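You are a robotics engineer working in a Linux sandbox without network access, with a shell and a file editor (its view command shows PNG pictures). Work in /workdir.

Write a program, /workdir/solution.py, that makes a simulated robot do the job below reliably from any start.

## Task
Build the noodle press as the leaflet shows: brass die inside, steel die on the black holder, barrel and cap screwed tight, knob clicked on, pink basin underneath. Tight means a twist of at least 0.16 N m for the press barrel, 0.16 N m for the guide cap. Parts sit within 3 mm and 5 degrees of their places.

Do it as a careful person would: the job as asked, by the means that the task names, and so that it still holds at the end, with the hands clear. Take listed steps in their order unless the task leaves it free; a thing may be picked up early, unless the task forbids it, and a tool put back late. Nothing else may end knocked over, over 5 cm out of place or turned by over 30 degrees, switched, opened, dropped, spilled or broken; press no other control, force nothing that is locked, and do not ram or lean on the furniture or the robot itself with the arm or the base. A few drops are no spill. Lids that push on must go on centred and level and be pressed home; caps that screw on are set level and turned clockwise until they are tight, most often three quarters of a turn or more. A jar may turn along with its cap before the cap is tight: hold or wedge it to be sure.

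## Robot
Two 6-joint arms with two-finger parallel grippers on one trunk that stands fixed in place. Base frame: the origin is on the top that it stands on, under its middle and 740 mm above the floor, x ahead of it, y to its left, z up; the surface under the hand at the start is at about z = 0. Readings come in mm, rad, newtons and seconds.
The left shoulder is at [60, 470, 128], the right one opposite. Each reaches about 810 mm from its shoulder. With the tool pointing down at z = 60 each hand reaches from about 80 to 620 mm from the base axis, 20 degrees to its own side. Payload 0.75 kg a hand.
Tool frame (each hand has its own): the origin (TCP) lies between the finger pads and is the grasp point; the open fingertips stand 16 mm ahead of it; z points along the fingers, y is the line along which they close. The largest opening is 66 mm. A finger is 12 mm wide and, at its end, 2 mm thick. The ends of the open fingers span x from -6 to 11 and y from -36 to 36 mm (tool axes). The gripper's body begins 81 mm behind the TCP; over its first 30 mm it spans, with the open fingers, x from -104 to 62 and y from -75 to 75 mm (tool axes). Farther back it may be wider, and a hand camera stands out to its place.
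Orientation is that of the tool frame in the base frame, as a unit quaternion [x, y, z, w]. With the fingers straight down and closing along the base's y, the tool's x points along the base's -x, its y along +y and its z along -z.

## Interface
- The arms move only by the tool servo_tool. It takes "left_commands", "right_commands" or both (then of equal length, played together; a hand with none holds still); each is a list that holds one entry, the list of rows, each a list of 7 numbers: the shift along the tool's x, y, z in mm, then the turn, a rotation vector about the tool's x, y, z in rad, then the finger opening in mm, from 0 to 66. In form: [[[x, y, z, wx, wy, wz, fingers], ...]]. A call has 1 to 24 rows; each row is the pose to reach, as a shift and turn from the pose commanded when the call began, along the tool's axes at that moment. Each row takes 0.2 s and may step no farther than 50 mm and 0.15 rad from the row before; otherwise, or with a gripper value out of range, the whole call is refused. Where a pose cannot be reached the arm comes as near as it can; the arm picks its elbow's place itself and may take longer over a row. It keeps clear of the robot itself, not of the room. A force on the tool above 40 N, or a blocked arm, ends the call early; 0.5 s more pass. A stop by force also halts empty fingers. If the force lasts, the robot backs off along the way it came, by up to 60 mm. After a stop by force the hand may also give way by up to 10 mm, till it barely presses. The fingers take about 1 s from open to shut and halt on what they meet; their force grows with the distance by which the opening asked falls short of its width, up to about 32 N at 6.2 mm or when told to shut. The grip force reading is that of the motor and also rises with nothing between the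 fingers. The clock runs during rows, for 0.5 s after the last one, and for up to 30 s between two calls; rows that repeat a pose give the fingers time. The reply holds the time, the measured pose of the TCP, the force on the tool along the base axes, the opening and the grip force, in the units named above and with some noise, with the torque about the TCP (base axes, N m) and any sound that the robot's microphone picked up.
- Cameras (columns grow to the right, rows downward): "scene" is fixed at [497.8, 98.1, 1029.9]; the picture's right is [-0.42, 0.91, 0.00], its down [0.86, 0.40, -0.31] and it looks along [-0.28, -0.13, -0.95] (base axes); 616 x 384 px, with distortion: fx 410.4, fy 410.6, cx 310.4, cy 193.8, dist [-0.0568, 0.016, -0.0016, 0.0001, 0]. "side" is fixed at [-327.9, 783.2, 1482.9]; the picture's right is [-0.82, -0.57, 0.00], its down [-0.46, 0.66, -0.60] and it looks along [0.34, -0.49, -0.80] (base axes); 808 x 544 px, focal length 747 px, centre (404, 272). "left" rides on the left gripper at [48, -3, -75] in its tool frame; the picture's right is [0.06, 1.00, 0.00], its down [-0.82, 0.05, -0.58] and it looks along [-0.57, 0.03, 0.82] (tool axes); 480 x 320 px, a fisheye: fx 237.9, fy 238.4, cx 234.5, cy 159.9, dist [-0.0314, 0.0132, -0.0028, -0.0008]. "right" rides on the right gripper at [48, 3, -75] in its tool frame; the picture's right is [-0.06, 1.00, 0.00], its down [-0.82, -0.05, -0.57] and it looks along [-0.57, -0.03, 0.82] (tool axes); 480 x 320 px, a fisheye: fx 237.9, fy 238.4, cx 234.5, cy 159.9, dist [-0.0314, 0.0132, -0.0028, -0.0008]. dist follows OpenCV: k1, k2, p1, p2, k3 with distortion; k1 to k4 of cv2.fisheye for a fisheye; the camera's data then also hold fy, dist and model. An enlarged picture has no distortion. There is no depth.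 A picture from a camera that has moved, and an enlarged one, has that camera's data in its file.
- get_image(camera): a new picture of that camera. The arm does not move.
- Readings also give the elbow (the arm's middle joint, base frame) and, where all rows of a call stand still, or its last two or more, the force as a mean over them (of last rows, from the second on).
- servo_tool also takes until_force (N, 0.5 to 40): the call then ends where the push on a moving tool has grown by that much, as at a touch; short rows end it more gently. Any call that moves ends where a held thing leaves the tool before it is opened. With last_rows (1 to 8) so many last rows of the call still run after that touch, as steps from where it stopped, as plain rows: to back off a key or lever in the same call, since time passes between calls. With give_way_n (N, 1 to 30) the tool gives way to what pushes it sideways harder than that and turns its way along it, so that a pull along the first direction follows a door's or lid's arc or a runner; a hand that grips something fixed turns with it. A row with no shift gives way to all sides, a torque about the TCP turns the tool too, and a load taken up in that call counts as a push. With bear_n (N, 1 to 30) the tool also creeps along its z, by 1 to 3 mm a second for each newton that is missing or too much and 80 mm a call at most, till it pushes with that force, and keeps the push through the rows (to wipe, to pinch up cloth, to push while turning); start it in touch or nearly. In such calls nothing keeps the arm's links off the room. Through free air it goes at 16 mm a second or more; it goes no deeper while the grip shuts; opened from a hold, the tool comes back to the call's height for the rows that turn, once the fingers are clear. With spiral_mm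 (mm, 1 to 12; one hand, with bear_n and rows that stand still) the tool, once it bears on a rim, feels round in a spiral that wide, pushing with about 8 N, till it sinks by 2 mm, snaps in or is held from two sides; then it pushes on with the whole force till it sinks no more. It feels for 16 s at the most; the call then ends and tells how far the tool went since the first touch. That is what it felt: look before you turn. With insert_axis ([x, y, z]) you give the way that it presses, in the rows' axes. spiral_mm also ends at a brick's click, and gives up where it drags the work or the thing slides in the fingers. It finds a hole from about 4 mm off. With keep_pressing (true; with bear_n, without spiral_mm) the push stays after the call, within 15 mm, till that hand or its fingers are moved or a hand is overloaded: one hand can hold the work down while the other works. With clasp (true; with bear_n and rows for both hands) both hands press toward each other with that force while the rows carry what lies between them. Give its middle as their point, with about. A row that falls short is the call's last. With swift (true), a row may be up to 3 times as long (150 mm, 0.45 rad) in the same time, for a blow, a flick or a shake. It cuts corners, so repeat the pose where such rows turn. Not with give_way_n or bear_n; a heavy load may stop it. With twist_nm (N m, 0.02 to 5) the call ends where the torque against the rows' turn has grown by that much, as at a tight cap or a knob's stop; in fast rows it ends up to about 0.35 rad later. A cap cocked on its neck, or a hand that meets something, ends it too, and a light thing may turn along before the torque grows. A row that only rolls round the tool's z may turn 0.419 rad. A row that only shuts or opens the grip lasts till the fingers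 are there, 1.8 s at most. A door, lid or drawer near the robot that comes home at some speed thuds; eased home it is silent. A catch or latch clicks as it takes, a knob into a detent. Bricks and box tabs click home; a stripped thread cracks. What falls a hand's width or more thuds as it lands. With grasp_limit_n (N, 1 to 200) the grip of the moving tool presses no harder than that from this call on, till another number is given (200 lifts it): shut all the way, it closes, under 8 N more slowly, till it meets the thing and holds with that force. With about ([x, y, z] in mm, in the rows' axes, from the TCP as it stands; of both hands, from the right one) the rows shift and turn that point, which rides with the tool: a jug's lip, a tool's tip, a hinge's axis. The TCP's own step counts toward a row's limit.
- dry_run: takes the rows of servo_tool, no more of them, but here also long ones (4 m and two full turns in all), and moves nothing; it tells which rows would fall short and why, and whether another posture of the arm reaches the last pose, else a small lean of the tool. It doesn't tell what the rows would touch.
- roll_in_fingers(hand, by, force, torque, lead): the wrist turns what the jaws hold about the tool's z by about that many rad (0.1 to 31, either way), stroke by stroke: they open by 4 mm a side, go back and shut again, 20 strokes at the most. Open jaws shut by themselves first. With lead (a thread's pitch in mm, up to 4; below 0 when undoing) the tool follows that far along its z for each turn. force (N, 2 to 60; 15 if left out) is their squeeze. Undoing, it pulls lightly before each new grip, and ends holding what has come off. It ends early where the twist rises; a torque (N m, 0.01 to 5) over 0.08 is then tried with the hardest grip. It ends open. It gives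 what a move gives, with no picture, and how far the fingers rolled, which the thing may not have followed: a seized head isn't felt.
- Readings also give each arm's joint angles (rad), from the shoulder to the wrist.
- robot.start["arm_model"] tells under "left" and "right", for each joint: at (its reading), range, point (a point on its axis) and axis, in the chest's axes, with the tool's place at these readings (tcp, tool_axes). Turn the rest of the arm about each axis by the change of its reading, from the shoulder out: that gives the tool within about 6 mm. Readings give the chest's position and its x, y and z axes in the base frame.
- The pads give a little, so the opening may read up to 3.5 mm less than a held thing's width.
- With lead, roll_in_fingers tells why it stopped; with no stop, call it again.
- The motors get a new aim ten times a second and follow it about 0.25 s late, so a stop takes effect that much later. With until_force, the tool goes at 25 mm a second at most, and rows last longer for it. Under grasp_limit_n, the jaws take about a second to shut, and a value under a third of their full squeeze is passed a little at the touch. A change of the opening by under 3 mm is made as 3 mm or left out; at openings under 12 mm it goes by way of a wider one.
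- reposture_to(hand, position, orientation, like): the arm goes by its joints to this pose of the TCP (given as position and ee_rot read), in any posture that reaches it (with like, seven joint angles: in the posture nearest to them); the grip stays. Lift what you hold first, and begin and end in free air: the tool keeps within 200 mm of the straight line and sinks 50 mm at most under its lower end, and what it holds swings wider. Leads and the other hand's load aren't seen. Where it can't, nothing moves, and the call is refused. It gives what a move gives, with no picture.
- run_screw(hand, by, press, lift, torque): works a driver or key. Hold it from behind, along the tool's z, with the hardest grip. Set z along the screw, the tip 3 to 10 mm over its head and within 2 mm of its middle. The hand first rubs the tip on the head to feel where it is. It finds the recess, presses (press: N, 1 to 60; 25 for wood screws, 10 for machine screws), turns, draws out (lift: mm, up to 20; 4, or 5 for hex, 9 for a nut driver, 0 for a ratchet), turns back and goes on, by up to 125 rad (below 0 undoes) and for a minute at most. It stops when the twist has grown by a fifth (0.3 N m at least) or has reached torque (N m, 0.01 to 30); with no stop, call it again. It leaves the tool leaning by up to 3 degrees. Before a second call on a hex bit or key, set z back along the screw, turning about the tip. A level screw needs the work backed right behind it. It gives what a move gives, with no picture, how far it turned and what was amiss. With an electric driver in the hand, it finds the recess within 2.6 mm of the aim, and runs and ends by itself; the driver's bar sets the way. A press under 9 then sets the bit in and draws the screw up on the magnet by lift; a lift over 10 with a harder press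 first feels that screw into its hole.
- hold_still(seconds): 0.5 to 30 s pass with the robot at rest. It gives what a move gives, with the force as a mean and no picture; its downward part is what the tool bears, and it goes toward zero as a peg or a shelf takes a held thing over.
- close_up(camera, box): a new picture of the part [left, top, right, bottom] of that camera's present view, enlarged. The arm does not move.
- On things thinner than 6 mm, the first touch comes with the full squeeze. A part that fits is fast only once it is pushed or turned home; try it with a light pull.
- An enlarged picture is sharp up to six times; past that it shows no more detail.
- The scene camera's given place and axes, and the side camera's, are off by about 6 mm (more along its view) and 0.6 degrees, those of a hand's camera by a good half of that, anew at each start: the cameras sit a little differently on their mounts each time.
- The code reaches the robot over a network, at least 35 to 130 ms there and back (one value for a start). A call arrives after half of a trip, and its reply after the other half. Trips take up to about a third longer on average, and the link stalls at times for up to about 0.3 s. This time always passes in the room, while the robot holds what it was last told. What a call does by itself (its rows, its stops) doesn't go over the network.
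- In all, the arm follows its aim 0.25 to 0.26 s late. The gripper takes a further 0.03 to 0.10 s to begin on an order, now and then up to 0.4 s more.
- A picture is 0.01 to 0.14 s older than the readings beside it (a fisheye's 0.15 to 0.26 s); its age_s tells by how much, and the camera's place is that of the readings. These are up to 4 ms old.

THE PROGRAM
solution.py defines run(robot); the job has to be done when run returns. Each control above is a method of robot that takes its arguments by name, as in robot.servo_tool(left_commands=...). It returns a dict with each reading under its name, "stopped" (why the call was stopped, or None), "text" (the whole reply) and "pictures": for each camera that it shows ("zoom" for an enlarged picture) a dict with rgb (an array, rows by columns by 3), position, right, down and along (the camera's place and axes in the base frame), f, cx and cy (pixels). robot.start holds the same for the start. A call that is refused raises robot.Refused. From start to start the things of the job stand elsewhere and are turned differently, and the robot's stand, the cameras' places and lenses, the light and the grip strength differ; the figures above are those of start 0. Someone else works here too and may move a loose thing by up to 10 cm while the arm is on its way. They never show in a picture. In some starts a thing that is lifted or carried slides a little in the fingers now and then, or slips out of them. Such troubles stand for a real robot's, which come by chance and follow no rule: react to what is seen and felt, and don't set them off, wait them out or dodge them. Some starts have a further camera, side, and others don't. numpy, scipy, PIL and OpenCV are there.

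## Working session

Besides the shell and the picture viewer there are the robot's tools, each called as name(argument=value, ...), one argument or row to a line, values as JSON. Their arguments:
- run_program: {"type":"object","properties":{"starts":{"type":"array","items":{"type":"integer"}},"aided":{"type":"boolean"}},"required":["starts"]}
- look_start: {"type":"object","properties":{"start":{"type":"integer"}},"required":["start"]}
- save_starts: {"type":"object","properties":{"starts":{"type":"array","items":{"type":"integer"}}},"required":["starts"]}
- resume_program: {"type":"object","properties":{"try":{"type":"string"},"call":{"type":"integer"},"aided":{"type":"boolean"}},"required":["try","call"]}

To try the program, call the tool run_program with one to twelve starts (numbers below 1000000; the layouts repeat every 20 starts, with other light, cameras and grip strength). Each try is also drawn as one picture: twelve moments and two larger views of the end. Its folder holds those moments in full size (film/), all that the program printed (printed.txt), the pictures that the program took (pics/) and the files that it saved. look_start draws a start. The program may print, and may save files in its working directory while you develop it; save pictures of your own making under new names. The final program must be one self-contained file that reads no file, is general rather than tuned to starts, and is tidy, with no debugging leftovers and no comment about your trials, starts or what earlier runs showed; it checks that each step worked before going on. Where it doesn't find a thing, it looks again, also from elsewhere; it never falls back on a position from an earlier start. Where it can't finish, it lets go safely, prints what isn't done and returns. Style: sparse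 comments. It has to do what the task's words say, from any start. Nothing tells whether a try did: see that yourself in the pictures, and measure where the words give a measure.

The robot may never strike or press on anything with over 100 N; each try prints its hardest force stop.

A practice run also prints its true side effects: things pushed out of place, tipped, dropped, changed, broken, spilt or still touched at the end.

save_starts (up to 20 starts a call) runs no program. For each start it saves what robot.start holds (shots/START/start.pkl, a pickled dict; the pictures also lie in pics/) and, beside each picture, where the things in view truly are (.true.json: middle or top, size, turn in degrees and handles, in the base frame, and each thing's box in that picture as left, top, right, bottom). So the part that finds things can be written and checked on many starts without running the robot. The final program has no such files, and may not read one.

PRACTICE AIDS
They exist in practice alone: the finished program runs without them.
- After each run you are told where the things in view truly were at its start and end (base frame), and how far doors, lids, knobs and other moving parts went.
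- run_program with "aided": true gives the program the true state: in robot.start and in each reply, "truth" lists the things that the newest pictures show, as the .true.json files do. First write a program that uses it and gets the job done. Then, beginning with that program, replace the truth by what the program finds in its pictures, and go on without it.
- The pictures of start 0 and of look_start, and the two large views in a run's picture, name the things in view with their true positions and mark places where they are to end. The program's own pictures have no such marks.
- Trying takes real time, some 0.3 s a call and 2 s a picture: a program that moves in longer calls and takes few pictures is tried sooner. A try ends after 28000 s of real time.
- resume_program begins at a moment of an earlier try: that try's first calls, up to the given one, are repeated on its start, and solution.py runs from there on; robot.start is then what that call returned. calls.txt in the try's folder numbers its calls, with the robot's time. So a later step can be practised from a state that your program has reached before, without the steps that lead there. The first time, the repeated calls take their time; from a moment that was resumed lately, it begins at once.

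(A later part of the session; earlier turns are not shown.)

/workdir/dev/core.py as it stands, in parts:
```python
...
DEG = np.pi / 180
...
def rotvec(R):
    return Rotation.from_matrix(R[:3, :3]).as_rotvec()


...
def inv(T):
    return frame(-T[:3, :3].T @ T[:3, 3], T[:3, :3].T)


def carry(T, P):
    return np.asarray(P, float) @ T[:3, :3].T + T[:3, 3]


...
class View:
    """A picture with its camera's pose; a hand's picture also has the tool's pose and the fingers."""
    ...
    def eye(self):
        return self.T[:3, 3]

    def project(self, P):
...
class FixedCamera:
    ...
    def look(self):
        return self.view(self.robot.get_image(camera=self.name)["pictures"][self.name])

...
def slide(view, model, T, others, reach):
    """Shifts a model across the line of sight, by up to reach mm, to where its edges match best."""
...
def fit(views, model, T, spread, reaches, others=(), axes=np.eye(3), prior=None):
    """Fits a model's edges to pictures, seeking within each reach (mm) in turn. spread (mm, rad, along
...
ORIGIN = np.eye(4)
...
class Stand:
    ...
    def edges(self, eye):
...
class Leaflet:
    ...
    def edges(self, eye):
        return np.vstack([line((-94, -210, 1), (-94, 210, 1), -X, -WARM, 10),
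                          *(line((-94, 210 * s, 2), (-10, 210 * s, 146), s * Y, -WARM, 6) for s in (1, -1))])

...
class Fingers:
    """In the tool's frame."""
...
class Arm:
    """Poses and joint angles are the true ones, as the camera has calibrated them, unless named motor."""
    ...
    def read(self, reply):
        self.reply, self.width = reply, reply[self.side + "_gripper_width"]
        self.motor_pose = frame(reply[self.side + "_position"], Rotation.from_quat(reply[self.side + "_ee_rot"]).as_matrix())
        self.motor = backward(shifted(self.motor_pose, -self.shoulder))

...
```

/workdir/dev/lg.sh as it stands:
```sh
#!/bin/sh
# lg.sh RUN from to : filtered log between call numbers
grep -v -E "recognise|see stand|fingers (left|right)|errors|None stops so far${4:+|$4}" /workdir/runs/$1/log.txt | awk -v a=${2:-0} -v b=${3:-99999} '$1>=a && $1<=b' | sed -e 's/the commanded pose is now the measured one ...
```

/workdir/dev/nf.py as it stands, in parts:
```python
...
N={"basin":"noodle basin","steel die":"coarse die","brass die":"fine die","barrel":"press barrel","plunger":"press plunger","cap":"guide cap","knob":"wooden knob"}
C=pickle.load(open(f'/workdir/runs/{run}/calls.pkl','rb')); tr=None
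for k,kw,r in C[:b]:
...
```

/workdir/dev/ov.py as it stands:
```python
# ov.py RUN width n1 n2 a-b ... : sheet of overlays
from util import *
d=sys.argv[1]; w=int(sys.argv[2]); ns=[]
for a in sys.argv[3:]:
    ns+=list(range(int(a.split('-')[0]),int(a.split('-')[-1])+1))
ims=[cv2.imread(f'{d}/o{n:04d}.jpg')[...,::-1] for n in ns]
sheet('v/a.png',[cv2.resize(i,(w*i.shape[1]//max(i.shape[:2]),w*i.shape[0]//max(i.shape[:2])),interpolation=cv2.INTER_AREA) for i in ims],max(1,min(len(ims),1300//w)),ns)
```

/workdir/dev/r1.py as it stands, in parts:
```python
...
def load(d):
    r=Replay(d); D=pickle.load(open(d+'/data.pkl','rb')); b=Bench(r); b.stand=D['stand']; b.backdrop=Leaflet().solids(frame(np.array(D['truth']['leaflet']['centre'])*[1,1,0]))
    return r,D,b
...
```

run_program(
  starts=[425,427,428,429,430,431,432,433,435,436,438,441],
  aided=true,
)

```text
start 425: the program ran to its end; ended at 684 s after 539 calls; force stops 0; side effects: none; picture: runs/069_start425/film.png
truly, at the start (base frame, mm): noodle basin middle [1.0, 266.0, 24.0], turned -147.0 degrees; fine die middle [173.0, -392.0, 8.0], turned -178.0 degrees; coarse die middle [107.0, -188.0, 8.0], turned 178.0 degrees; press plunger middle [350.0, -274.0, 63.0], turned -6.0 degrees; press barrel middle [300.0, 342.0, 27.0], turned 145.0 degrees; guide cap middle [217.0, -282.0, 11.0], turned 105.0 degrees; wooden knob middle [126.0, -314.0, 18.0], turned -72.0 degrees; leaflet middle [479.0, 91.0, 133.0], turned -90.0 degrees
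truly, at the end (base frame, mm): noodle basin middle [216.0, 11.0, 28.0], turned -80.0 degrees; fine die middle [217.0, 10.0, 96.0], turned 140.0 degrees; coarse die middle [252.0, -98.0, 21.0], turned 171.0 degrees; press plunger middle [217.0, 11.0, 166.0], turned 92.0 degrees; press barrel middle [217.0, 10.0, 128.0], turned 48.0 degrees; guide cap middle [217.0, 10.0, 168.0], turned 65.0 degrees; wooden knob middle [217.0, 11.0, 230.0], turned -123.0 degrees
130 Setback: the steel die is not where it should be
The press is built.

start 427: the program ran to its end; ended at 825 s after 631 calls; force stops 0; side effects: none; picture: runs/069_start427/film.png
truly, at the start (base frame, mm): noodle basin middle [124.0, 254.0, 24.0], turned -155.0 degrees; fine die middle [266.0, -282.0, 8.0], turned -153.0 degrees; coarse die middle [281.0, -207.0, 8.0], turned -124.0 degrees; press plunger middle [244.0, -424.0, 63.0], turned 75.0 degrees; press barrel middle [297.0, 237.0, 27.0], turned 83.0 degrees; guide cap middle [-27.0, -192.0, 11.0], turned -117.0 degrees; wooden knob middle [458.0, -292.0, 18.0], turned 67.0 degrees; leaflet middle [483.0, 33.0, 133.0], turned -91.0 degrees
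truly, at the end (base frame, mm): noodle basin middle [216.0, 10.0, 28.0], turned -138.0 degrees; fine die middle [217.0, 9.0, 96.0], turned -56.0 degrees; coarse die middle [253.0, -97.0, 21.0], turned -50.0 degrees; press plunger middle [218.0, 11.0, 166.0], turned 86.0 degrees; press barrel middle [217.0, 10.0, 128.0], turned 12.0 degrees; guide cap middle [217.0, 10.0, 168.0], turned -166.0 degrees; wooden knob middle [218.0, 11.0, 230.0], turned 177.0 degrees
144 Setback: the steel die slipped out of the fingers
172 Setback: the steel die slipped out of the fingers
189 Setback: the steel die is not where it should be
421 Setback: the plunger slid in the fingers
The press is built.

start 428: the program ran to its end; ended at 714 s after 571 calls; force stops 0; side effects: none; picture: runs/069_start428/film.png
truly, at the start (base frame, mm): noodle basin middle [174.0, 69.0, 24.0], turned 169.0 degrees; fine die middle [236.0, -198.0, 8.0], turned 80.0 degrees; coarse die middle [402.0, -275.0, 8.0], turned -23.0 degrees; press plunger middle [511.0, -259.0, 63.0], turned -11.0 degrees; press barrel middle [387.0, 205.0, 27.0], turned 139.0 degrees; guide cap middle [389.0, -184.0, 11.0], turned 20.0 degrees; wooden knob middle [620.0, -215.0, 18.0], turned 138.0 degrees; leaflet middle [625.0, 109.0, 133.0], turned -88.0 degrees
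truly, at the end (base frame, mm): noodle basin middle [367.0, 10.0, 28.0], turned -165.0 degrees; fine die middle [366.0, 10.0, 96.0], turned 80.0 degrees; coarse die middle [403.0, -97.0, 21.0], turned 20.0 degrees; press plunger middle [367.0, 10.0, 166.0], turned 18.0 degrees; press barrel middle [367.0, 10.0, 128.0], turned 50.0 degrees; guide cap middle [367.0, 10.0, 168.0], turned 8.0 degrees; wooden knob middle [367.0, 10.0, 230.0], turned 179.0 degrees
The press is built.

start 429: the program ran to its end; ended at 696 s after 538 calls; force stops 0; side effects: none; picture: runs/069_start429/film.png
truly, at the start (base frame, mm): noodle basin middle [205.0, 264.0, 24.0], turned -132.0 degrees; fine die middle [314.0, -407.0, 8.0], turned 92.0 degrees; coarse die middle [290.0, -319.0, 8.0], turned 160.0 degrees; press plunger middle [356.0, -263.0, 63.0], turned 83.0 degrees; press barrel middle [390.0, 123.0, 27.0], turned -86.0 degrees; guide cap middle [406.0, -388.0, 11.0], turned -45.0 degrees; wooden knob middle [14.0, -226.0, 18.0], turned -167.0 degrees; leaflet middle [584.0, 1.0, 133.0], turned -90.0 degrees
truly, at the end (base frame, mm): noodle basin middle [317.0, -40.0, 28.0], turned -139.0 degrees; fine die middle [317.0, -40.0, 96.0], turned 150.0 degrees; coarse die middle [353.0, -148.0, 21.0], turned -100.0 degrees; press plunger middle [317.0, -41.0, 166.0], turned 117.0 degrees; press barrel middle [317.0, -40.0, 128.0], turned 50.0 degrees; guide cap middle [317.0, -40.0, 168.0], turned -14.0 degrees; wooden knob middle [317.0, -41.0, 230.0], turned 94.0 degrees
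326 Setback: the plunger slipped out of the fingers
The press is built.

start 430: the program ran to its end; ended at 693 s after 542 calls; force stops 0; side effects: none; picture: runs/069_start430/film.png
truly, at the start (base frame, mm): noodle basin middle [103.0, 213.0, 24.0], turned -13.0 degrees; fine die middle [254.0, -162.0, 8.0], turned -7.0 degrees; coarse die middle [362.0, -215.0, 8.0], turned -155.0 degrees; press plunger middle [329.0, -297.0, 63.0], turned 49.0 degrees; press barrel middle [302.0, 331.0, 27.0], turned -160.0 degrees; guide cap middle [173.0, -222.0, 11.0], turned 142.0 degrees; wooden knob middle [227.0, -350.0, 18.0], turned 125.0 degrees; leaflet middle [481.0, 60.0, 133.0], turned -90.0 degrees
truly, at the end (base frame, mm): noodle basin middle [216.0, 60.0, 28.0], turned 15.0 degrees; fine die middle [217.0, 61.0, 96.0], turned 70.0 degrees; coarse die middle [252.0, -48.0, 21.0], turned -149.0 degrees; press plunger middle [218.0, 61.0, 166.0], turned 127.0 degrees; press barrel middle [217.0, 60.0, 128.0], turned 50.0 degrees; guide cap middle [217.0, 60.0, 168.0], turned 37.0 degrees; wooden knob middle [218.0, 61.0, 230.0], turned 103.0 degrees
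The press is built.

start 431: the program ran to its end; ended at 687 s after 526 calls; force stops 0; side effects: none; picture: runs/069_start431/film.png
truly, at the start (base frame, mm): noodle basin middle [125.0, 164.0, 24.0], turned -48.0 degrees; fine die middle [251.0, -144.0, 8.0], turned -72.0 degrees; coarse die middle [77.0, -129.0, 8.0], turned 152.0 degrees; press plunger middle [199.0, -238.0, 63.0], turned 178.0 degrees; press barrel middle [396.0, 190.0, 27.0], turned -49.0 degrees; guide cap middle [492.0, -213.0, 11.0], turned 20.0 degrees; wooden knob middle [287.0, -279.0, 18.0], turned 0.0 degrees; leaflet middle [578.0, 59.0, 133.0], turned -91.0 degrees
truly, at the end (base frame, mm): noodle basin middle [317.0, 61.0, 28.0], turned -11.0 degrees; fine die middle [317.0, 60.0, 96.0], turned -60.0 degrees; coarse die middle [353.0, -47.0, 21.0], turned 71.0 degrees; press plunger middle [318.0, 60.0, 166.0], turned 179.0 degrees; press barrel middle [317.0, 60.0, 128.0], turned 55.0 degrees; guide cap middle [317.0, 60.0, 168.0], turned -25.0 degrees; wooden knob middle [318.0, 60.0, 230.0], turned -80.0 degrees
The press is built.

start 432: the program ran to its end; ended at 802 s after 622 calls; force stops 0; side effects: none; picture: runs/069_start432/film.png
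truly, at the start (base frame, mm): noodle basin middle [153.0, 157.0, 24.0], turned -6.0 degrees; fine die middle [236.0, -210.0, 8.0], turned -85.0 degrees; coarse die middle [229.0, -345.0, 8.0], turned 179.0 degrees; press plunger middle [383.0, -193.0, 63.0], turned -115.0 degrees; press barrel middle [378.0, 204.0, 27.0], turned 43.0 degrees; guide cap middle [402.0, -370.0, 11.0], turned 2.0 degrees; wooden knob middle [166.0, -208.0, 18.0], turned -165.0 degrees; leaflet middle [565.0, 8.0, 133.0], turned -91.0 degrees
truly, at the end (base frame, mm): noodle basin middle [317.0, 10.0, 28.0], turned 17.0 degrees; coarse die middle [352.0, -99.0, 21.0], turned -119.0 degrees; press plunger middle [317.0, 10.0, 166.0], turned -76.0 degrees; press barrel middle [317.0, 10.0, 128.0], turned 14.0 degrees; guide cap middle [317.0, 10.0, 168.0], turned -124.0 degrees; wooden knob middle [317.0, 10.0, 230.0], turned -179.0 degrees
499 Setback: the knob is not where it should be
The press is built.

start 433: the program ran to its end; ended at 694 s after 557 calls; force stops 0; side effects: none; picture: runs/069_start433/film.png
truly, at the start (base frame, mm): noodle basin middle [207.0, 296.0, 24.0], turned 96.0 degrees; fine die middle [206.0, -297.0, 8.0], turned -12.0 degrees; coarse die middle [255.0, -146.0, 8.0], turned -9.0 degrees; press plunger middle [336.0, -145.0, 63.0], turned -116.0 degrees; press barrel middle [377.0, 286.0, 27.0], turned -173.0 degrees; guide cap middle [485.0, -289.0, 11.0], turned 138.0 degrees; wooden knob middle [310.0, -262.0, 18.0], turned 44.0 degrees; leaflet middle [568.0, 41.0, 133.0], turned -94.0 degrees
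truly, at the end (base frame, mm): noodle basin middle [317.0, 60.0, 28.0], turned 100.0 degrees; fine die middle [317.0, 61.0, 96.0], turned 49.0 degrees; coarse die middle [353.0, -47.0, 21.0], turned 48.0 degrees; press plunger middle [318.0, 60.0, 166.0], turned -118.0 degrees; press barrel middle [317.0, 60.0, 128.0], turned 40.0 degrees; guide cap middle [317.0, 60.0, 168.0], turned -163.0 degrees; wooden knob middle [318.0, 60.0, 230.0], turned -46.0 degrees
380 Setback: the cap slipped out of the fingers
The press is built.

start 435: the program ran to its end; ended at 805 s after 641 calls; force stops 0; side effects: none; picture: runs/069_start435/film.png
truly, at the start (base frame, mm): noodle basin middle [239.0, 304.0, 24.0], turned -121.0 degrees; fine die middle [399.0, -220.0, 8.0], turned 36.0 degrees; coarse die middle [440.0, -311.0, 8.0], turned -56.0 degrees; press plunger middle [224.0, -173.0, 63.0], turned -15.0 degrees; press barrel middle [401.0, 301.0, 27.0], turned -20.0 degrees; guide cap middle [493.0, -215.0, 11.0], turned -6.0 degrees; wooden knob middle [186.0, -275.0, 18.0], turned -128.0 degrees; leaflet middle [613.0, 111.0, 133.0], turned -84.0 degrees
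truly, at the end (base frame, mm): noodle basin middle [368.0, 9.0, 28.0], turned -138.0 degrees; fine die middle [367.0, 9.0, 96.0], turned 50.0 degrees; coarse die middle [403.0, -98.0, 21.0], turned 20.0 degrees; press plunger middle [367.0, 9.0, 166.0], turned -45.0 degrees; press barrel middle [367.0, 10.0, 128.0], turned 39.0 degrees; guide cap middle [367.0, 10.0, 168.0], turned -46.0 degrees; wooden knob middle [367.0, 9.0, 230.0], turned 114.0 degrees
The press is built.

start 436: the program ran to its end; ended at 682 s after 538 calls; force stops 0; side effects: none; picture: runs/069_start436/film.png
truly, at the start (base frame, mm): noodle basin middle [172.0, 161.0, 24.0], turned -28.0 degrees; fine die middle [289.0, -358.0, 8.0], turned 155.0 degrees; coarse die middle [140.0, -156.0, 8.0], turned 152.0 degrees; press plunger middle [126.0, -297.0, 63.0], turned 73.0 degrees; press barrel middle [365.0, 278.0, 27.0], turned 88.0 degrees; guide cap middle [343.0, -222.0, 11.0], turned 24.0 degrees; wooden knob middle [219.0, -243.0, 18.0], turned -8.0 degrees; leaflet middle [513.0, -29.0, 133.0], turned -88.0 degrees
truly, at the end (base frame, mm): noodle basin middle [268.0, 10.0, 28.0], turned -10.0 degrees; coarse die middle [303.0, -97.0, 21.0], turned 80.0 degrees; press plunger middle [268.0, 11.0, 166.0], turned 2.0 degrees; press barrel middle [267.0, 10.0, 128.0], turned 10.0 degrees; guide cap middle [267.0, 10.0, 168.0], turned 154.0 degrees; wooden knob middle [268.0, 11.0, 230.0], turned 10.0 degrees
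The press is built.

start 438: the program ran to its end; ended at 872 s after 670 calls; force stops 0; side effects: none; picture: runs/069_start438/film.png
truly, at the start (base frame, mm): noodle basin middle [44.0, 263.0, 24.0], turned 27.0 degrees; fine die middle [114.0, -103.0, 8.0], turned -86.0 degrees; coarse die middle [27.0, -122.0, 8.0], turned -170.0 degrees; press plunger middle [275.0, -178.0, 63.0], turned 42.0 degrees; press barrel middle [256.0, 228.0, 27.0], turned 105.0 degrees; guide cap middle [228.0, -371.0, 11.0], turned -125.0 degrees; wooden knob middle [50.0, -252.0, 18.0], turned 44.0 degrees; leaflet middle [432.0, 110.0, 133.0], turned -90.0 degrees
truly, at the end (base frame, mm): noodle basin middle [166.0, 59.0, 28.0], turned 73.0 degrees; fine die middle [189.0, -255.0, 8.0], turned -51.0 degrees; coarse die middle [214.0, -48.0, 26.0], turned 169.0 degrees; press plunger middle [275.0, -178.0, 63.0], turned 42.0 degrees; press barrel middle [256.0, 228.0, 27.0], turned 105.0 degrees; guide cap middle [228.0, -371.0, 11.0], turned -125.0 degrees; wooden knob middle [50.0, -252.0, 18.0], turned 44.0 degrees; leaflet middle [432.0, 110.0, 133.0], turned -90.0 degrees
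139 Setback: the steel die is not where it should be
174 Setback: the steel die is not where it should be
196 Setback: the steel die slipped out of the fingers
223 Setback: the steel die is not where it should be
263 Setback: the steel die is not seen in the fingers
272 Setback: the steel die slipped out of the fingers
335 Setback: the steel die is not where it should be
448 Setback: the steel die is not where it should be
555 Setback: the steel die is not where it should be
668 Setback: the steel die is not where it should be
Stopped: the steel die is not where it should be
Not done: steel die, brass die, barrel, plunger, cap, knob

start 441: the program ran to its end; ended at 764 s after 592 calls; force stops 0; side effects: none; picture: runs/069_start441/film.png
truly, at the start (base frame, mm): noodle basin middle [68.0, 272.0, 24.0], turned -120.0 degrees; fine die middle [98.0, -94.0, 8.0], turned 2.0 degrees; coarse die middle [17.0, -91.0, 8.0], turned 76.0 degrees; press plunger middle [0.0, -189.0, 63.0], turned -154.0 degrees; press barrel middle [255.0, 270.0, 27.0], turned -169.0 degrees; guide cap middle [349.0, -258.0, 11.0], turned -105.0 degrees; wooden knob middle [227.0, -138.0, 18.0], turned 18.0 degrees; leaflet middle [431.0, 60.0, 133.0], turned -90.0 degrees
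truly, at the end (base frame, mm): noodle basin middle [166.0, 59.0, 28.0], turned -76.0 degrees; fine die middle [167.0, 59.0, 96.0], turned 31.0 degrees; coarse die middle [202.0, -47.0, 21.0], turned 50.0 degrees; press plunger middle [168.0, 61.0, 166.0], turned -164.0 degrees; press barrel middle [167.0, 60.0, 128.0], turned 25.0 degrees; guide cap middle [167.0, 60.0, 168.0], turned -112.0 degrees; wooden knob middle [168.0, 61.0, 230.0], turned 43.0 degrees
The press is built.
```

```bash
cd /workdir; W=150 sh dev/lg.sh 069_start438 125 460 "changes" | head -120
```

```text
128 measure steel die 0.75 [-9.76 -0.31 -1.58] [ 0.12 -0.22 -0.  ] #93
131 measure steel die 0.98 [0.27 0.84 0.48] [ 0.39 -0.37 -0.  ] #94
134 measure steel die 0.99 [-1.14 -0.01  0.94] [ 0.33 -0.15  0.  ] #95
136 gripped 0.00 24.50 [-1.21 -0.26 -0.37]
137 TROUBLE the steel die is not where it should be
138 TRUTH {'name': 'coarse die', 'centre': [40.0, -126.0, 8.0], 'yaw': -148.0, 'tilt': 0, 'foot_top_z': [0.0, 15.0]}
157 measure basin 1.00 [-1.23 -0.72  0.21] [-0.13 -0.2   0.  ] #138
157 PLAN steel die right 30.00 33
161 measure steel die 0.90 [-7.92  0.16 -1.86] [ 0.74 -0.11 -0.  ] #139
162 measure knob 0.92 [-8.65 -3.04 -3.19] [ 0.32 -0.87  0.  ] #140
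165 measure steel die 0.97 [0.39 0.89 0.52] [ 0.44 -0.52 -0.  ] #141
168 measure steel die 0.99 [-1.12 -0.66  0.51] [ 0.35 -0.43 -0.  ] #142
171 gripped 0.00 24.10 [ 0.54 -0.32  0.68]
172 TROUBLE the steel die is not where it should be
173 TRUTH {'name': 'coarse die', 'centre': [51.0, -129.0, 8.0], 'yaw': -161.0, 'tilt': 0, 'foot_top_z': [0.0, 15.0]}
180 measure basin 1.00 [-1.24 -0.71  0.21] [-0.12 -0.2   0.  ] #144
180 PLAN steel die right 30.00 33
184 measure steel die 0.95 [-0.33 -0.45 -2.1 ] [0.17 0.48 0.  ] #145
185 measure knob 0.97 [-0.01  0.05 -3.16] [ 0.12 -0.24  0.  ] #146
188 measure steel die 0.98 [-0.58 -0.13  1.11] [ 0.31 -0.3  -0.  ] #147
191 measure steel die 0.98 [-0.22  0.4   0.21] [ 0.36 -0.4  -0.  ] #148
193 gripped 38.50 31.30 [-0.83 -0.44  0.52]
194   >> stopped in row 3 (right hand): the held thing left the tool;  stopped in row 3 (right hand): the held thing left the tool; 
194 TROUBLE the steel die slipped out of the fingers
195 TRUTH {'name': 'coarse die', 'centre': [62.0, -134.0, 8.0], 'yaw': -131.0, 'tilt': 0, 'foot_top_z': [0.0, 15.0]}
206 measure basin 1.00 [-1.22 -0.72  0.21] [-0.12 -0.21  0.  ] #166
206 PLAN steel die right 30.00 33
210 measure steel die 0.96 [-1.93 -2.31 -1.53] [0.88 1.26 0.02] #167
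211 measure knob 0.94 [ 0.23 -1.52 -2.84] [ 0.01 -0.17 -0.  ] #168
214 measure steel die 0.99 [-0.81 -0.03  0.92] [ 0.24 -0.04 -0.  ] #169
217 measure steel die 0.99 [-0.15  0.12 -0.19] [ 0.22 -0.16 -0.  ] #170
220 gripped 0.00 25.10 [-0.56  0.26  0.74]
221 TROUBLE the steel die is not where it should be
222 TRUTH {'name': 'coarse die', 'centre': [85.0, -131.0, 8.0], 'yaw': 176.0, 'tilt': 0, 'foot_top_z': [0.0, 15.0]}
233 measure basin 1.00 [-1.23 -0.72  0.21] [-0.12 -0.2   0.  ] #192
233 PLAN steel die right 30.00 33
237 measure steel die 0.90 [-1.01 -3.54 -0.54] [0.76 0.83 0.01] #193
240 measure steel die 0.91 [-1.4  -0.28  0.16] [ 0.36 -0.03  0.  ] #194
243 measure steel die 0.94 [-0.18 -0.2   0.19] [0.37 0.03 0.  ] #195
245 gripped 39.00 32.30 [-0.18 -0.13  0.34]
248 measure steel die 0.36 [ 2.46  2.32 -5.73] [ 4.04 -8.56  0.02] #196
249 measure steel die 0.36 [ 4.68  3.38 -3.71] [ 5.9  -9.56  0.02] #197
250 measure steel die 0.37 [ 4.28  2.68 -3.47] [-4.63  7.16 -0.16] #198
251 measure steel die 0.99 [10.23  6.14 -4.11] [ 10.37 -17.25  -0.07] #199
255 sight 0.71 [-5.51 -0.44 -0.9 ] [ 0.22 -0.22  0.05] 2 #200
256 measure steel die 0.43 [ 0.75  0.73 -3.27] [-0.67  0.15  0.  ] #201
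257 measure steel die 0.39 [0.56 0.47 5.52] [1.04 2.03 0.01] #202
258 measure steel die 0.32 [ 8.95 -7.72 -2.61] [-10.82  -9.16  -0.26] #203
259 measure steel die 0.36 [ 8.51 -7.48  8.6 ] [3.51 3.92 0.21] #204
260 measure steel die 0.30 [ 7.09 -6.84 -0.3 ] [-2.93 -3.07  0.21] #205
261 measure steel die 0.49 [ 9.9  -8.47 16.17] [0.01 0.45 0.28] #206
261 TROUBLE the steel die is not seen in the fingers
262 TRUTH {'name': 'coarse die', 'centre': [214.0, -48.0, 26.0], 'yaw': 169.0, 'tilt': 0, 'foot_top_z': [18.0, 33.0]}
264 measure steel die 0.45 [-0.64 -0.67 -0.87] [0.75 0.99 0.  ] #207
265 measure steel die 0.38 [ 8.51 -5.91  2.42] [-10.97 -10.07  -0.03] #208
266 measure steel die 0.30 [ 6.7  -7.62 -4.07] [-7.67 -5.62 -0.4 ] #209
267 measure steel die 0.45 [ 6.29 -7.55 10.5 ] [4.13 4.63 0.24] #210
268 measure steel die 0.29 [ 7.43 -6.6  -0.42] [-2.8  -2.7   0.06] #211
269 measure steel die 0.38 [-0.34  0.06  1.56] [15.62 14.22 -0.02] #212
270   >> stopped in row 1 (right hand): the held thing left the tool;  stopped in row 1 (right hand): the held thing left the tool; 
270 TROUBLE the steel die slipped out of the fingers
271 TRUTH {'name': 'coarse die', 'centre': [214.0, -48.0, 26.0], 'yaw': 169.0, 'tilt': 0, 'foot_top_z': [18.0, 33.0]}
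277 sight 0.86 [-1.7  -2.1   0.38] [0.23 0.29 0.3 ] 2 #213
278 measure steel die 0.41 [-0.12 -1.54 -5.31] [-0.71  0.31  0.  ] #214
279 cocked steel die 0.45 [ 0.67 -2.01 -2.08] 17.39 #215
279 inspect steel die [-0.11 -1.52 -5.31] 0.78
308 measure basin 1.00 [-1.24 -0.72  0.21] [-0.12 -0.2   0.  ] #302
308 SHIFT brass die right [ 200. -260.    0.] 0.00
311 measure brass die 0.97 [-2.13  1.23 -3.63] [-0.36 -0.15  0.  ] #303
312 measure steel die 0.37 [-2.54 -3.2   0.23] [2.04 0.2  5.09] #304
315 measure brass die 1.00 [-0.5  -0.98  0.96] [ 0.03 -0.05  0.  ] #305
318 measure brass die 0.98 [0.3  2.03 1.65] [ 0.23 -0.24  0.  ] #306
321 gripped 40.30 31.40 [-0.64 -0.54  0.23]
324 measure brass die 0.99 [ 1.88 -3.25  0.66] [-0.32 -0.13  0.  ] #307
330 SHIFT steel die right [ 313.5  -283.75   21.  ] 90.00
333 measure steel die 0.23 [-7.    1.92  0.17] [-1.29 -0.94 -3.24] #308
333 TROUBLE the steel die is not where it should be
334 TRUTH {'name': 'coarse die', 'centre': [214.0, -48.0, 26.0], 'yaw': 169.0, 'tilt': 0, 'foot_top_z': [18.0, 33.0]}
437 measure basin 1.00 [-1.22 -0.72  0.22] [-0.13 -0.21  0.  ] #580
437 SHIFT steel die right [ 313.5  -283.75   21.  ] 90.00
440 measure steel die 0.57 [-2.13  7.98  5.03] [0.05 2.18 0.32] #581
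443 measure steel die 0.65 [-1.95  2.54 -3.08] [ 0.05 -2.03  0.23] #582
446 measure steel die 0.44 [-2.86 -0.02  0.57] [ 0.4  -0.13  2.81] #583
446 TROUBLE the steel die is not where it should be
447 TRUTH {'name': 'coarse die', 'centre': [214.0, -48.0, 26.0], 'yaw': 169.0, 'tilt': 0, 'foot_top_z': [18.0, 33.0]}
```

View /workdir/runs/069_start438/film.png

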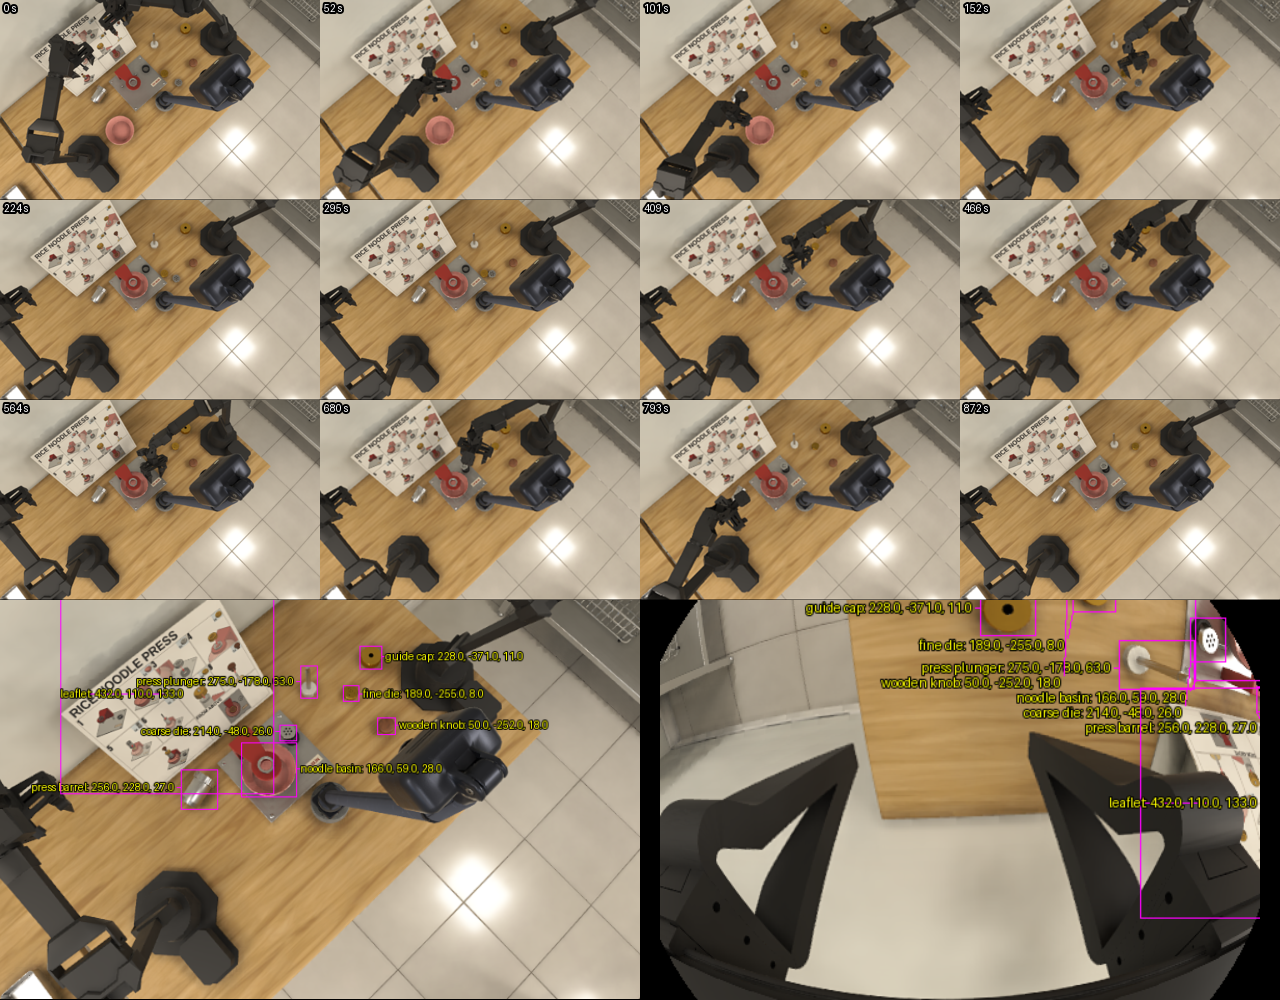

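```bash
cd /workdir; python dev/ov.py runs/069_start438 420 95 142 148 170 195 199 200 201 206; W=150 sh dev/lg.sh 069_start438 0 125 "changes" | head -5; grep -E "fingers|errors" runs/069_start438/log.txt | head -6
```

```text
37 stand [176.48  59.     0.  ]
43 leaflet 0.33 [440.48 111.     0.  ] 0.00
62 PLAN basin left 19.65 12
66 measure basin 0.98 [-0.04 -1.28  0.63] [-0.66  0.3  -0.  ] #70
69 measure basin 0.94 [-0.74  0.44  0.09] [-0.37  0.   -0.  ] #71
3 fingers right 1.00 [-1.64 -4.43  7.86]
6 fingers left 0.99 [-4.28 -2.27 -2.14]
37 errors right [-0.88  0.04 -0.13 -1.11 -2.21 -2.54] [-2.37  0.46 -0.78  3.83  0.35 -0.31]
37 errors left [ 0.59  0.26 -0.22  0.2  -0.32 -4.08] [ 3.76 -1.01  0.8   0.05  0.04  0.01]
194 TROUBLE the steel die slipped out of the fingers
261 TROUBLE the steel die is not seen in the fingers
```

View /workdir/v/a.png

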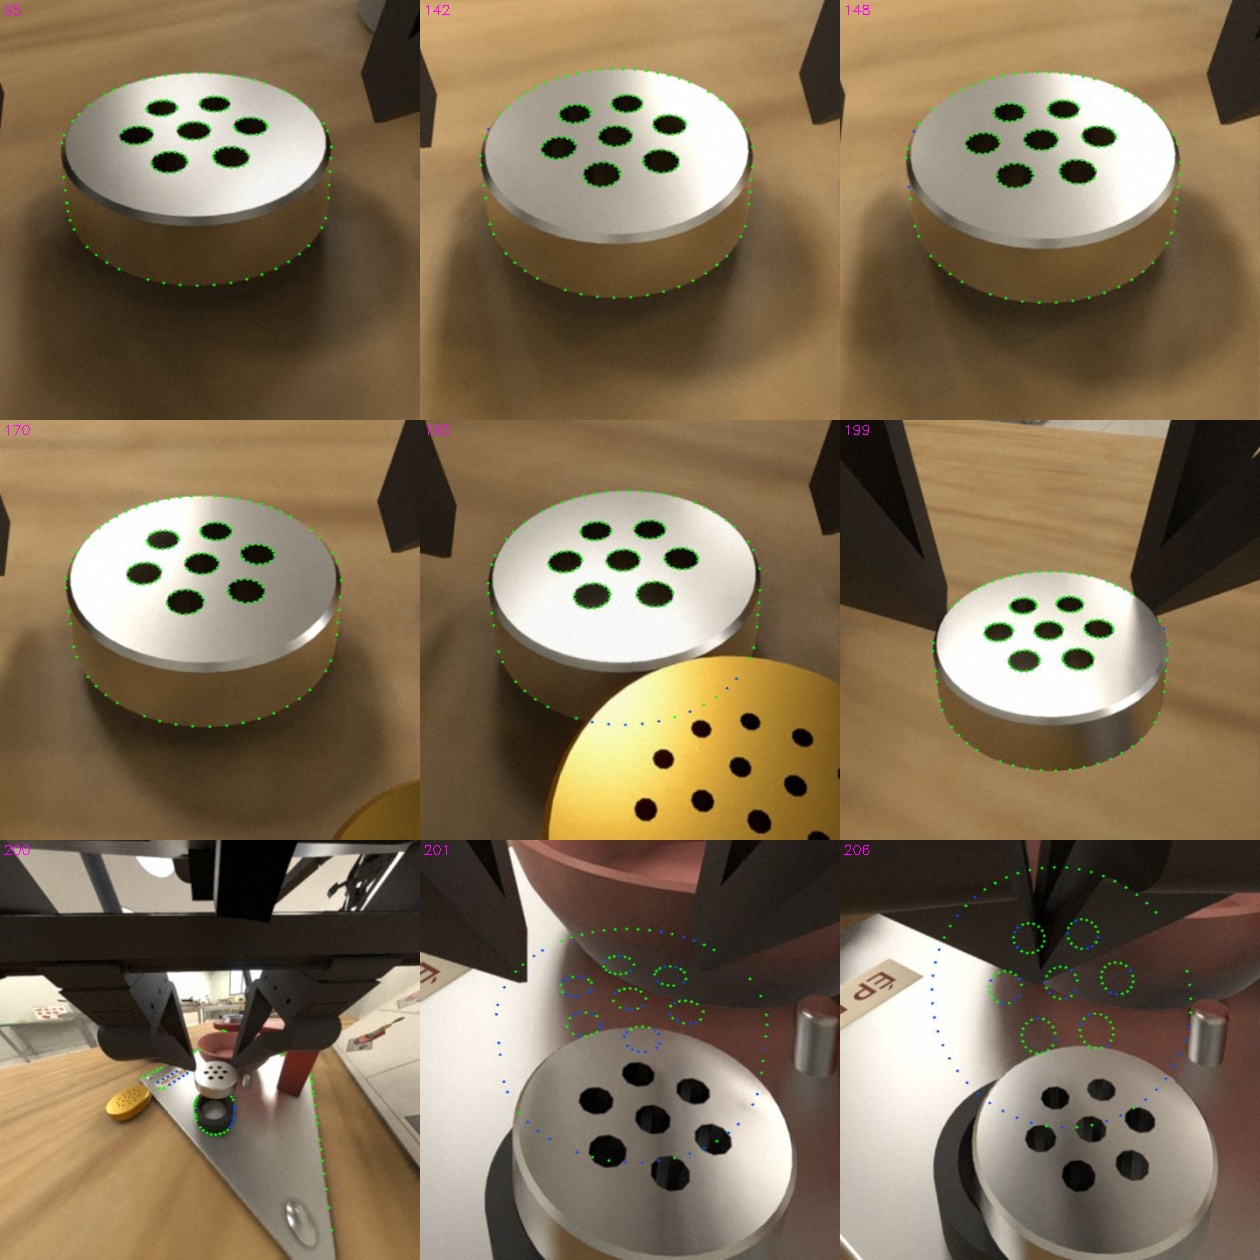

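```bash
cd /workdir; python - <<'EOF'
import glob,re,numpy as np
rows=[]
for f in sorted(glob.glob('runs/0[4-6]*_start*/log.txt')):
    t=open(f).read()
    for side in ('right','left'):
        a=re.findall(r'fingers %s (\S+) \[(.*?)\]'%side,t); e=re.findall(r'errors %s \[(.*?)\] \[(.*?)\]'%side,t)
        if a and e:
            rows.append((f.split('/')[1],side,float(a[-1][0]),np.array(a[-1][1].split(),float),np.array(e[0][1].split(),float)[3:],len(a)))
seen={}
for r in rows: seen[(r[0].split('start')[1],r[1])]=r
rows=list(seen.values())
F=np.array([r[3] for r in rows]);E=np.array([r[4] for r in rows])
np.set_printoptions(precision=2,suppress=True)
print(len(rows),'fingers mean/sd',F.mean(0),F.std(0),'flange mean/sd',E.mean(0),E.std(0))
for r in sorted(rows,key=lambda r:-np.linalg.norm(r[4]-E.mean(0)))[:14]: print(*r)
print()
for r in sorted(rows,key=lambda r:-abs(r[3][2]))[:8]: print(*r)
print(np.percentile([r[2] for r in rows],[0,5,25,50]))
EOF
sed -n '/^def slide/,/^def \|^class /p' src/b_view.py | head -30; sed -n '/^def fit/,$p' src/b_view.py
```

```text
264 fingers mean/sd [-0.25 -0.09  0.13] [2.68 2.1  3.43] flange mean/sd [ 0.07  0.12 -0.11] [0.38 0.34 0.16]
069_start438 right 1.0 [-1.64 -4.43  7.86] [ 3.83  0.35 -0.31] 1
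067_start423 left 0.99 [ 6.2   0.63 -1.42] [-1.25  0.95 -0.18] 1
043_start204 left 1.0 [ 1.22 -0.89  5.29] [-1.25  0.67 -0.49] 1
044_start212 left 0.99 [ 4.44 -1.89  0.22] [-1.14  0.28 -0.27] 1
069_start441 right 1.0 [-1.19  0.97  1.68] [ 0.07 -1.05 -0.32] 1
069_start435 left 0.98 [-6.14  1.36  5.4 ] [ 0.76 -0.83 -0.1 ] 1
043_start206 left 1.0 [ 0.51 -2.97 -2.55] [-0.84  0.73 -0.24] 1
042_start140 right 1.0 [-1.52  0.58 -5.49] [-1.01  0.09 -0.28] 1
049_start320 left 1.0 [-2.6   2.74 -0.27] [ 0.02  1.11 -0.42] 1
058_start348 left 0.98 [ 3.11 -0.24  1.58] [-0.42 -0.72  0.12] 1
040_start132 left 0.99 [ 0.74 -2.2  -0.11] [ 0.1   1.05 -0.3 ] 1
049_start323 left 0.99 [-3.83  2.1   0.72] [ 0.08 -0.8  -0.18] 1
064_start361 right 1.0 [ 1.67  0.99 -1.04] [-0.8   0.19 -0.36] 1
064_start365 left 0.99 [ 3.07 -0.09 -2.71] [0.33 0.98 0.02] 1

049_start322 right 1.0 [  4.46   3.27 -11.72] [ 0.06  0.59 -0.07] 1
040_start126 left 0.98 [ 0.54 -0.45 -9.83] [ 0.3 -0.3 -0.2] 1
044_start205 left 1.0 [-1.91 -2.35  9.58] [ 0.18  0.41 -0.08] 1
069_start436 left 1.0 [ 3.47 -2.06 -8.01] [0.   0.31 0.03] 1
052_start329 right 1.0 [ 3.49 -1.71 -7.91] [ 0.02  0.87 -0.15] 1
069_start438 right 1.0 [-1.64 -4.43  7.86] [ 3.83  0.35 -0.31] 1
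043_start202 left 1.0 [-2.3   1.98  7.75] [-0.16  0.97 -0.06] 1
044_start216 right 1.0 [ 6.37  1.84 -7.67] [ 0.    0.06 -0.05] 1
[0.97 0.98 0.99 1.  ]
def slide(view, model, T, others, reach):
    """Shifts a model across the line of sight, by up to reach mm, to where its edges match best."""
    E = visible_edges(view, model, T, others)
    if len(E) < 12:
        return T, 0.0
    E = E[::len(E) // 120 + 1]
    P, uv, _, normal = image_edges(view, E, T)
    middle = P.mean(0)
    pixels = reach * view.scale(middle)
    step = max(1.0, pixels / 16)
    soft = cv2.GaussianBlur(view.tones, (0, 0), 0.8 * step)
    a = np.arange(-pixels, pixels + 0.01, step)
    shifts = np.stack(np.meshgrid(a, a), -1).reshape(-1, 2)
    at = uv + shifts[:, None]
    drop = view.sample(at - step * normal, soft) - view.sample(at + step * normal, soft)
    score = (np.tanh(contrast(drop, E[:, 9:]) / 0.2) * view.inside(at)).mean(1)
    best = (score - 0.03 * (shifts ** 2).sum(1) / pixels ** 2).argmax()
    sight = unit(middle - view.eye)
    across = unit(np.cross(view.T[:3, 1], sight))
    plane = np.array([across, np.cross(sight, across)])
    J = view.project(middle + plane) - view.project(middle)
    return shifted(T, np.linalg.solve(J.T, shifts[best]) @ plane), float(score[best])


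def consensus(J, offsets, strength, soft, off, spread, draws):
def fit(views, model, T, spread, reaches, others=(), axes=np.eye(3), prior=None):
    """Fits a model's edges to pictures, seeking within each reach (mm) in turn. spread (mm, rad, along
    axes) tells how far it may lie from the prior. share is the part of the edges that match, those that
    fall on one another counted once."""
    prior = T if prior is None else prior
    for reach in reaches:
        pivot, found = carry(T, model.middle), []
        for view in views:
            E = visible_edges(view, model, T, others)
            if len(E) >= 4:
                scale = view.scale(carry(T, E[:, :3].mean(0)))
                pixels = max(2.0, reach * scale)
                P, uv, normal, offsets, strength = seek_edges(view, E, T, pixels)
                G = np.stack([((view.project(P + 0.1 * e) - uv) * normal).sum(1) * 10 for e in np.eye(3)], 1)
                found.append((np.hstack([G @ axes, np.cross(P - pivot, G) @ axes]), offsets, strength,
                              np.full(len(E), max(0.6, pixels / 5)), np.full(len(E), max(0.9, 0.3 * scale)), uv))
        if sum(len(part[0]) for part in found) < 20:
            return Fit(T, 0.0, np.zeros((6, 6)))
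        J, offsets, strength, soft, near, uv = map(np.concatenate, zip(*found))
        off = np.r_[(pivot - carry(prior, model.middle)) @ axes, rotvec(T @ inv(prior)) @ axes]
        x, information = consensus(J, offsets, strength, soft, off, np.array(spread, float), 500 * (reach > 1.6))
        T = shifted(turned(T, axes @ x[3:], pivot), axes @ x[:3])
    matches = (np.sqrt(strength) * (np.abs(offsets - (J @ x)[:, None]) < near[:, None])).max(1)
    return Fit(T, float(np.average(matches, weights=1 / (cdist(uv, uv) < 1.6 * near).sum(1))), information)
```

```bash
cd /workdir; sed -n 1,30p dev/util.py; cat > dev/f9.py <<'EOF'
from util import *
import sys
run,side=sys.argv[1:3]
log=pickle.load(open(f'runs/{run}/calls.pkl','rb'))
import glob
class R: start=log[0][2]
fs=sorted(glob.glob(f'runs/{run}/pics/*_{side}.png'))
ns=[i for i,c in enumerate(log) if c[0]=='get_image' and c[1].get('camera')==side]
ims=[]
for f,n in list(zip(fs[1:],ns))[:9]:
    pic=dict(log[n][2]['pictures'][side]); pic['rgb']=cv2.imread(f)[...,::-1].copy()
    a=Arm(R,side); a.read(log[n][2])
    view,fingers=View(pic,a.given_mount),Fingers(a.width)
    T0=slide(view,fingers,ORIGIN,(),8)[0]
    T,share,info=fit([view],fingers,T0,[4,4,5,0.004,0.004,0.004],[6,5,3,2,1,0.5],prior=ORIGIN)
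    print(n,f[-14:],round(a.width,1),T0[:3,3].round(2),round(share,2),T[:3,3].round(2),(rotvec(T)/DEG).round(2),np.sqrt(np.diag(np.linalg.inv(info+1e-9*np.eye(6))))[:3].round(2))
    if len(ims)<2:
        im=cv2.resize(pic['rgb'],None,fx=3,fy=3,interpolation=cv2.INTER_CUBIC)
        for u in view.project(carry(T,fingers.edges(None)[:,:3])): cv2.circle(im,tuple(int(round((x*3+1)*8)) for x in u),8,(0,255,0),-1,cv2.LINE_AA,3)
        ims.append(im[300:900,100:1340])
cv2.imwrite('v/a.png',np.vstack(ims)[...,::-1])
EOF
python dev/f9.py 069_start438 right
```

```text
import sys,glob,pickle,json; sys.path.insert(0,'/workdir/dev')
from core import *
np.set_printoptions(suppress=True,linewidth=200,precision=2)
def overlay(view,model,T,others=(),k=1,crop=None,flip=False,size=None):
    E=visible_edges(view,model,T,others); im=view.rgb
    if crop:
        c=view.project(carry(T,model.middle)); h=crop*view.scale(carry(T,model.middle)); k=size/(2*h); o=c-h
        im=cv2.warpAffine(im,np.array([[k,0,-o[0]*k],[0,k,-o[1]*k]]),(size,size),flags=cv2.INTER_CUBIC)
    else: o=np.zeros(2)-.5+.5/k; im=cv2.resize(im,None,fx=k,fy=k,interpolation=cv2.INTER_CUBIC)
    im=np.ascontiguousarray(im)
    if len(E):
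        sc=view.scale(carry(T,model.middle))
        P,uv,n,off,f=seek_edges(view,E,T,max(2,.8*sc))
        for u,g,ok in zip(uv,off,f):
            cv2.circle(im,tuple(int(round(x*8)) for x in (u-o)*k),8,(0,255,0) if ((ok>0)&(abs(g)<max(.9,.3*sc))).any() else (0,80,255),-1,cv2.LINE_AA,3)
    return im[::-1,::-1] if flip else im
def sheet(path,ims,cols,labels=None):
    h=max(i.shape[0] for i in ims); w=max(i.shape[1] for i in ims); rows=(len(ims)+cols-1)//cols
    M=np.zeros((rows*h,cols*w,3),np.uint8)
    for k,i in enumerate(ims):
        i=np.ascontiguousarray(i).copy()
        if labels: cv2.putText(i,str(labels[k]),(3,14),0,0.45,(255,0,255),1)
        M[k//cols*h:k//cols*h+i.shape[0],k%cols*w:k%cols*w+i.shape[1]]=i
    cv2.imwrite(path,M[...,::-1])
def loadpic(path):
    d=json.load(open(path+'.json')); d={k:(np.array(v) if isinstance(v,list) else v) for k,v in d.items()}
    d['rgb']=cv2.imread(path+'.png')[...,::-1].copy(); return d
class Replay:
    """plays back a recorded run"""
    class Refused(Exception): passTraceback (most recent call last):
  File "/workdir/dev/f9.py", line 12, in <module>
    a=Arm(R,side); a.read(log[n][2])
                   ~~~~~~^^^^^^^^^^^
  File "/workdir/dev/core.py", line 866, in read
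    self.reply, self.width = reply, reply[self.side + "_gripper_width"]
                                    ~~~~~^^^^^^^^^^^^^^^^^^^^^^^^^^^^^^
KeyError: 'right_gripper_width'
```

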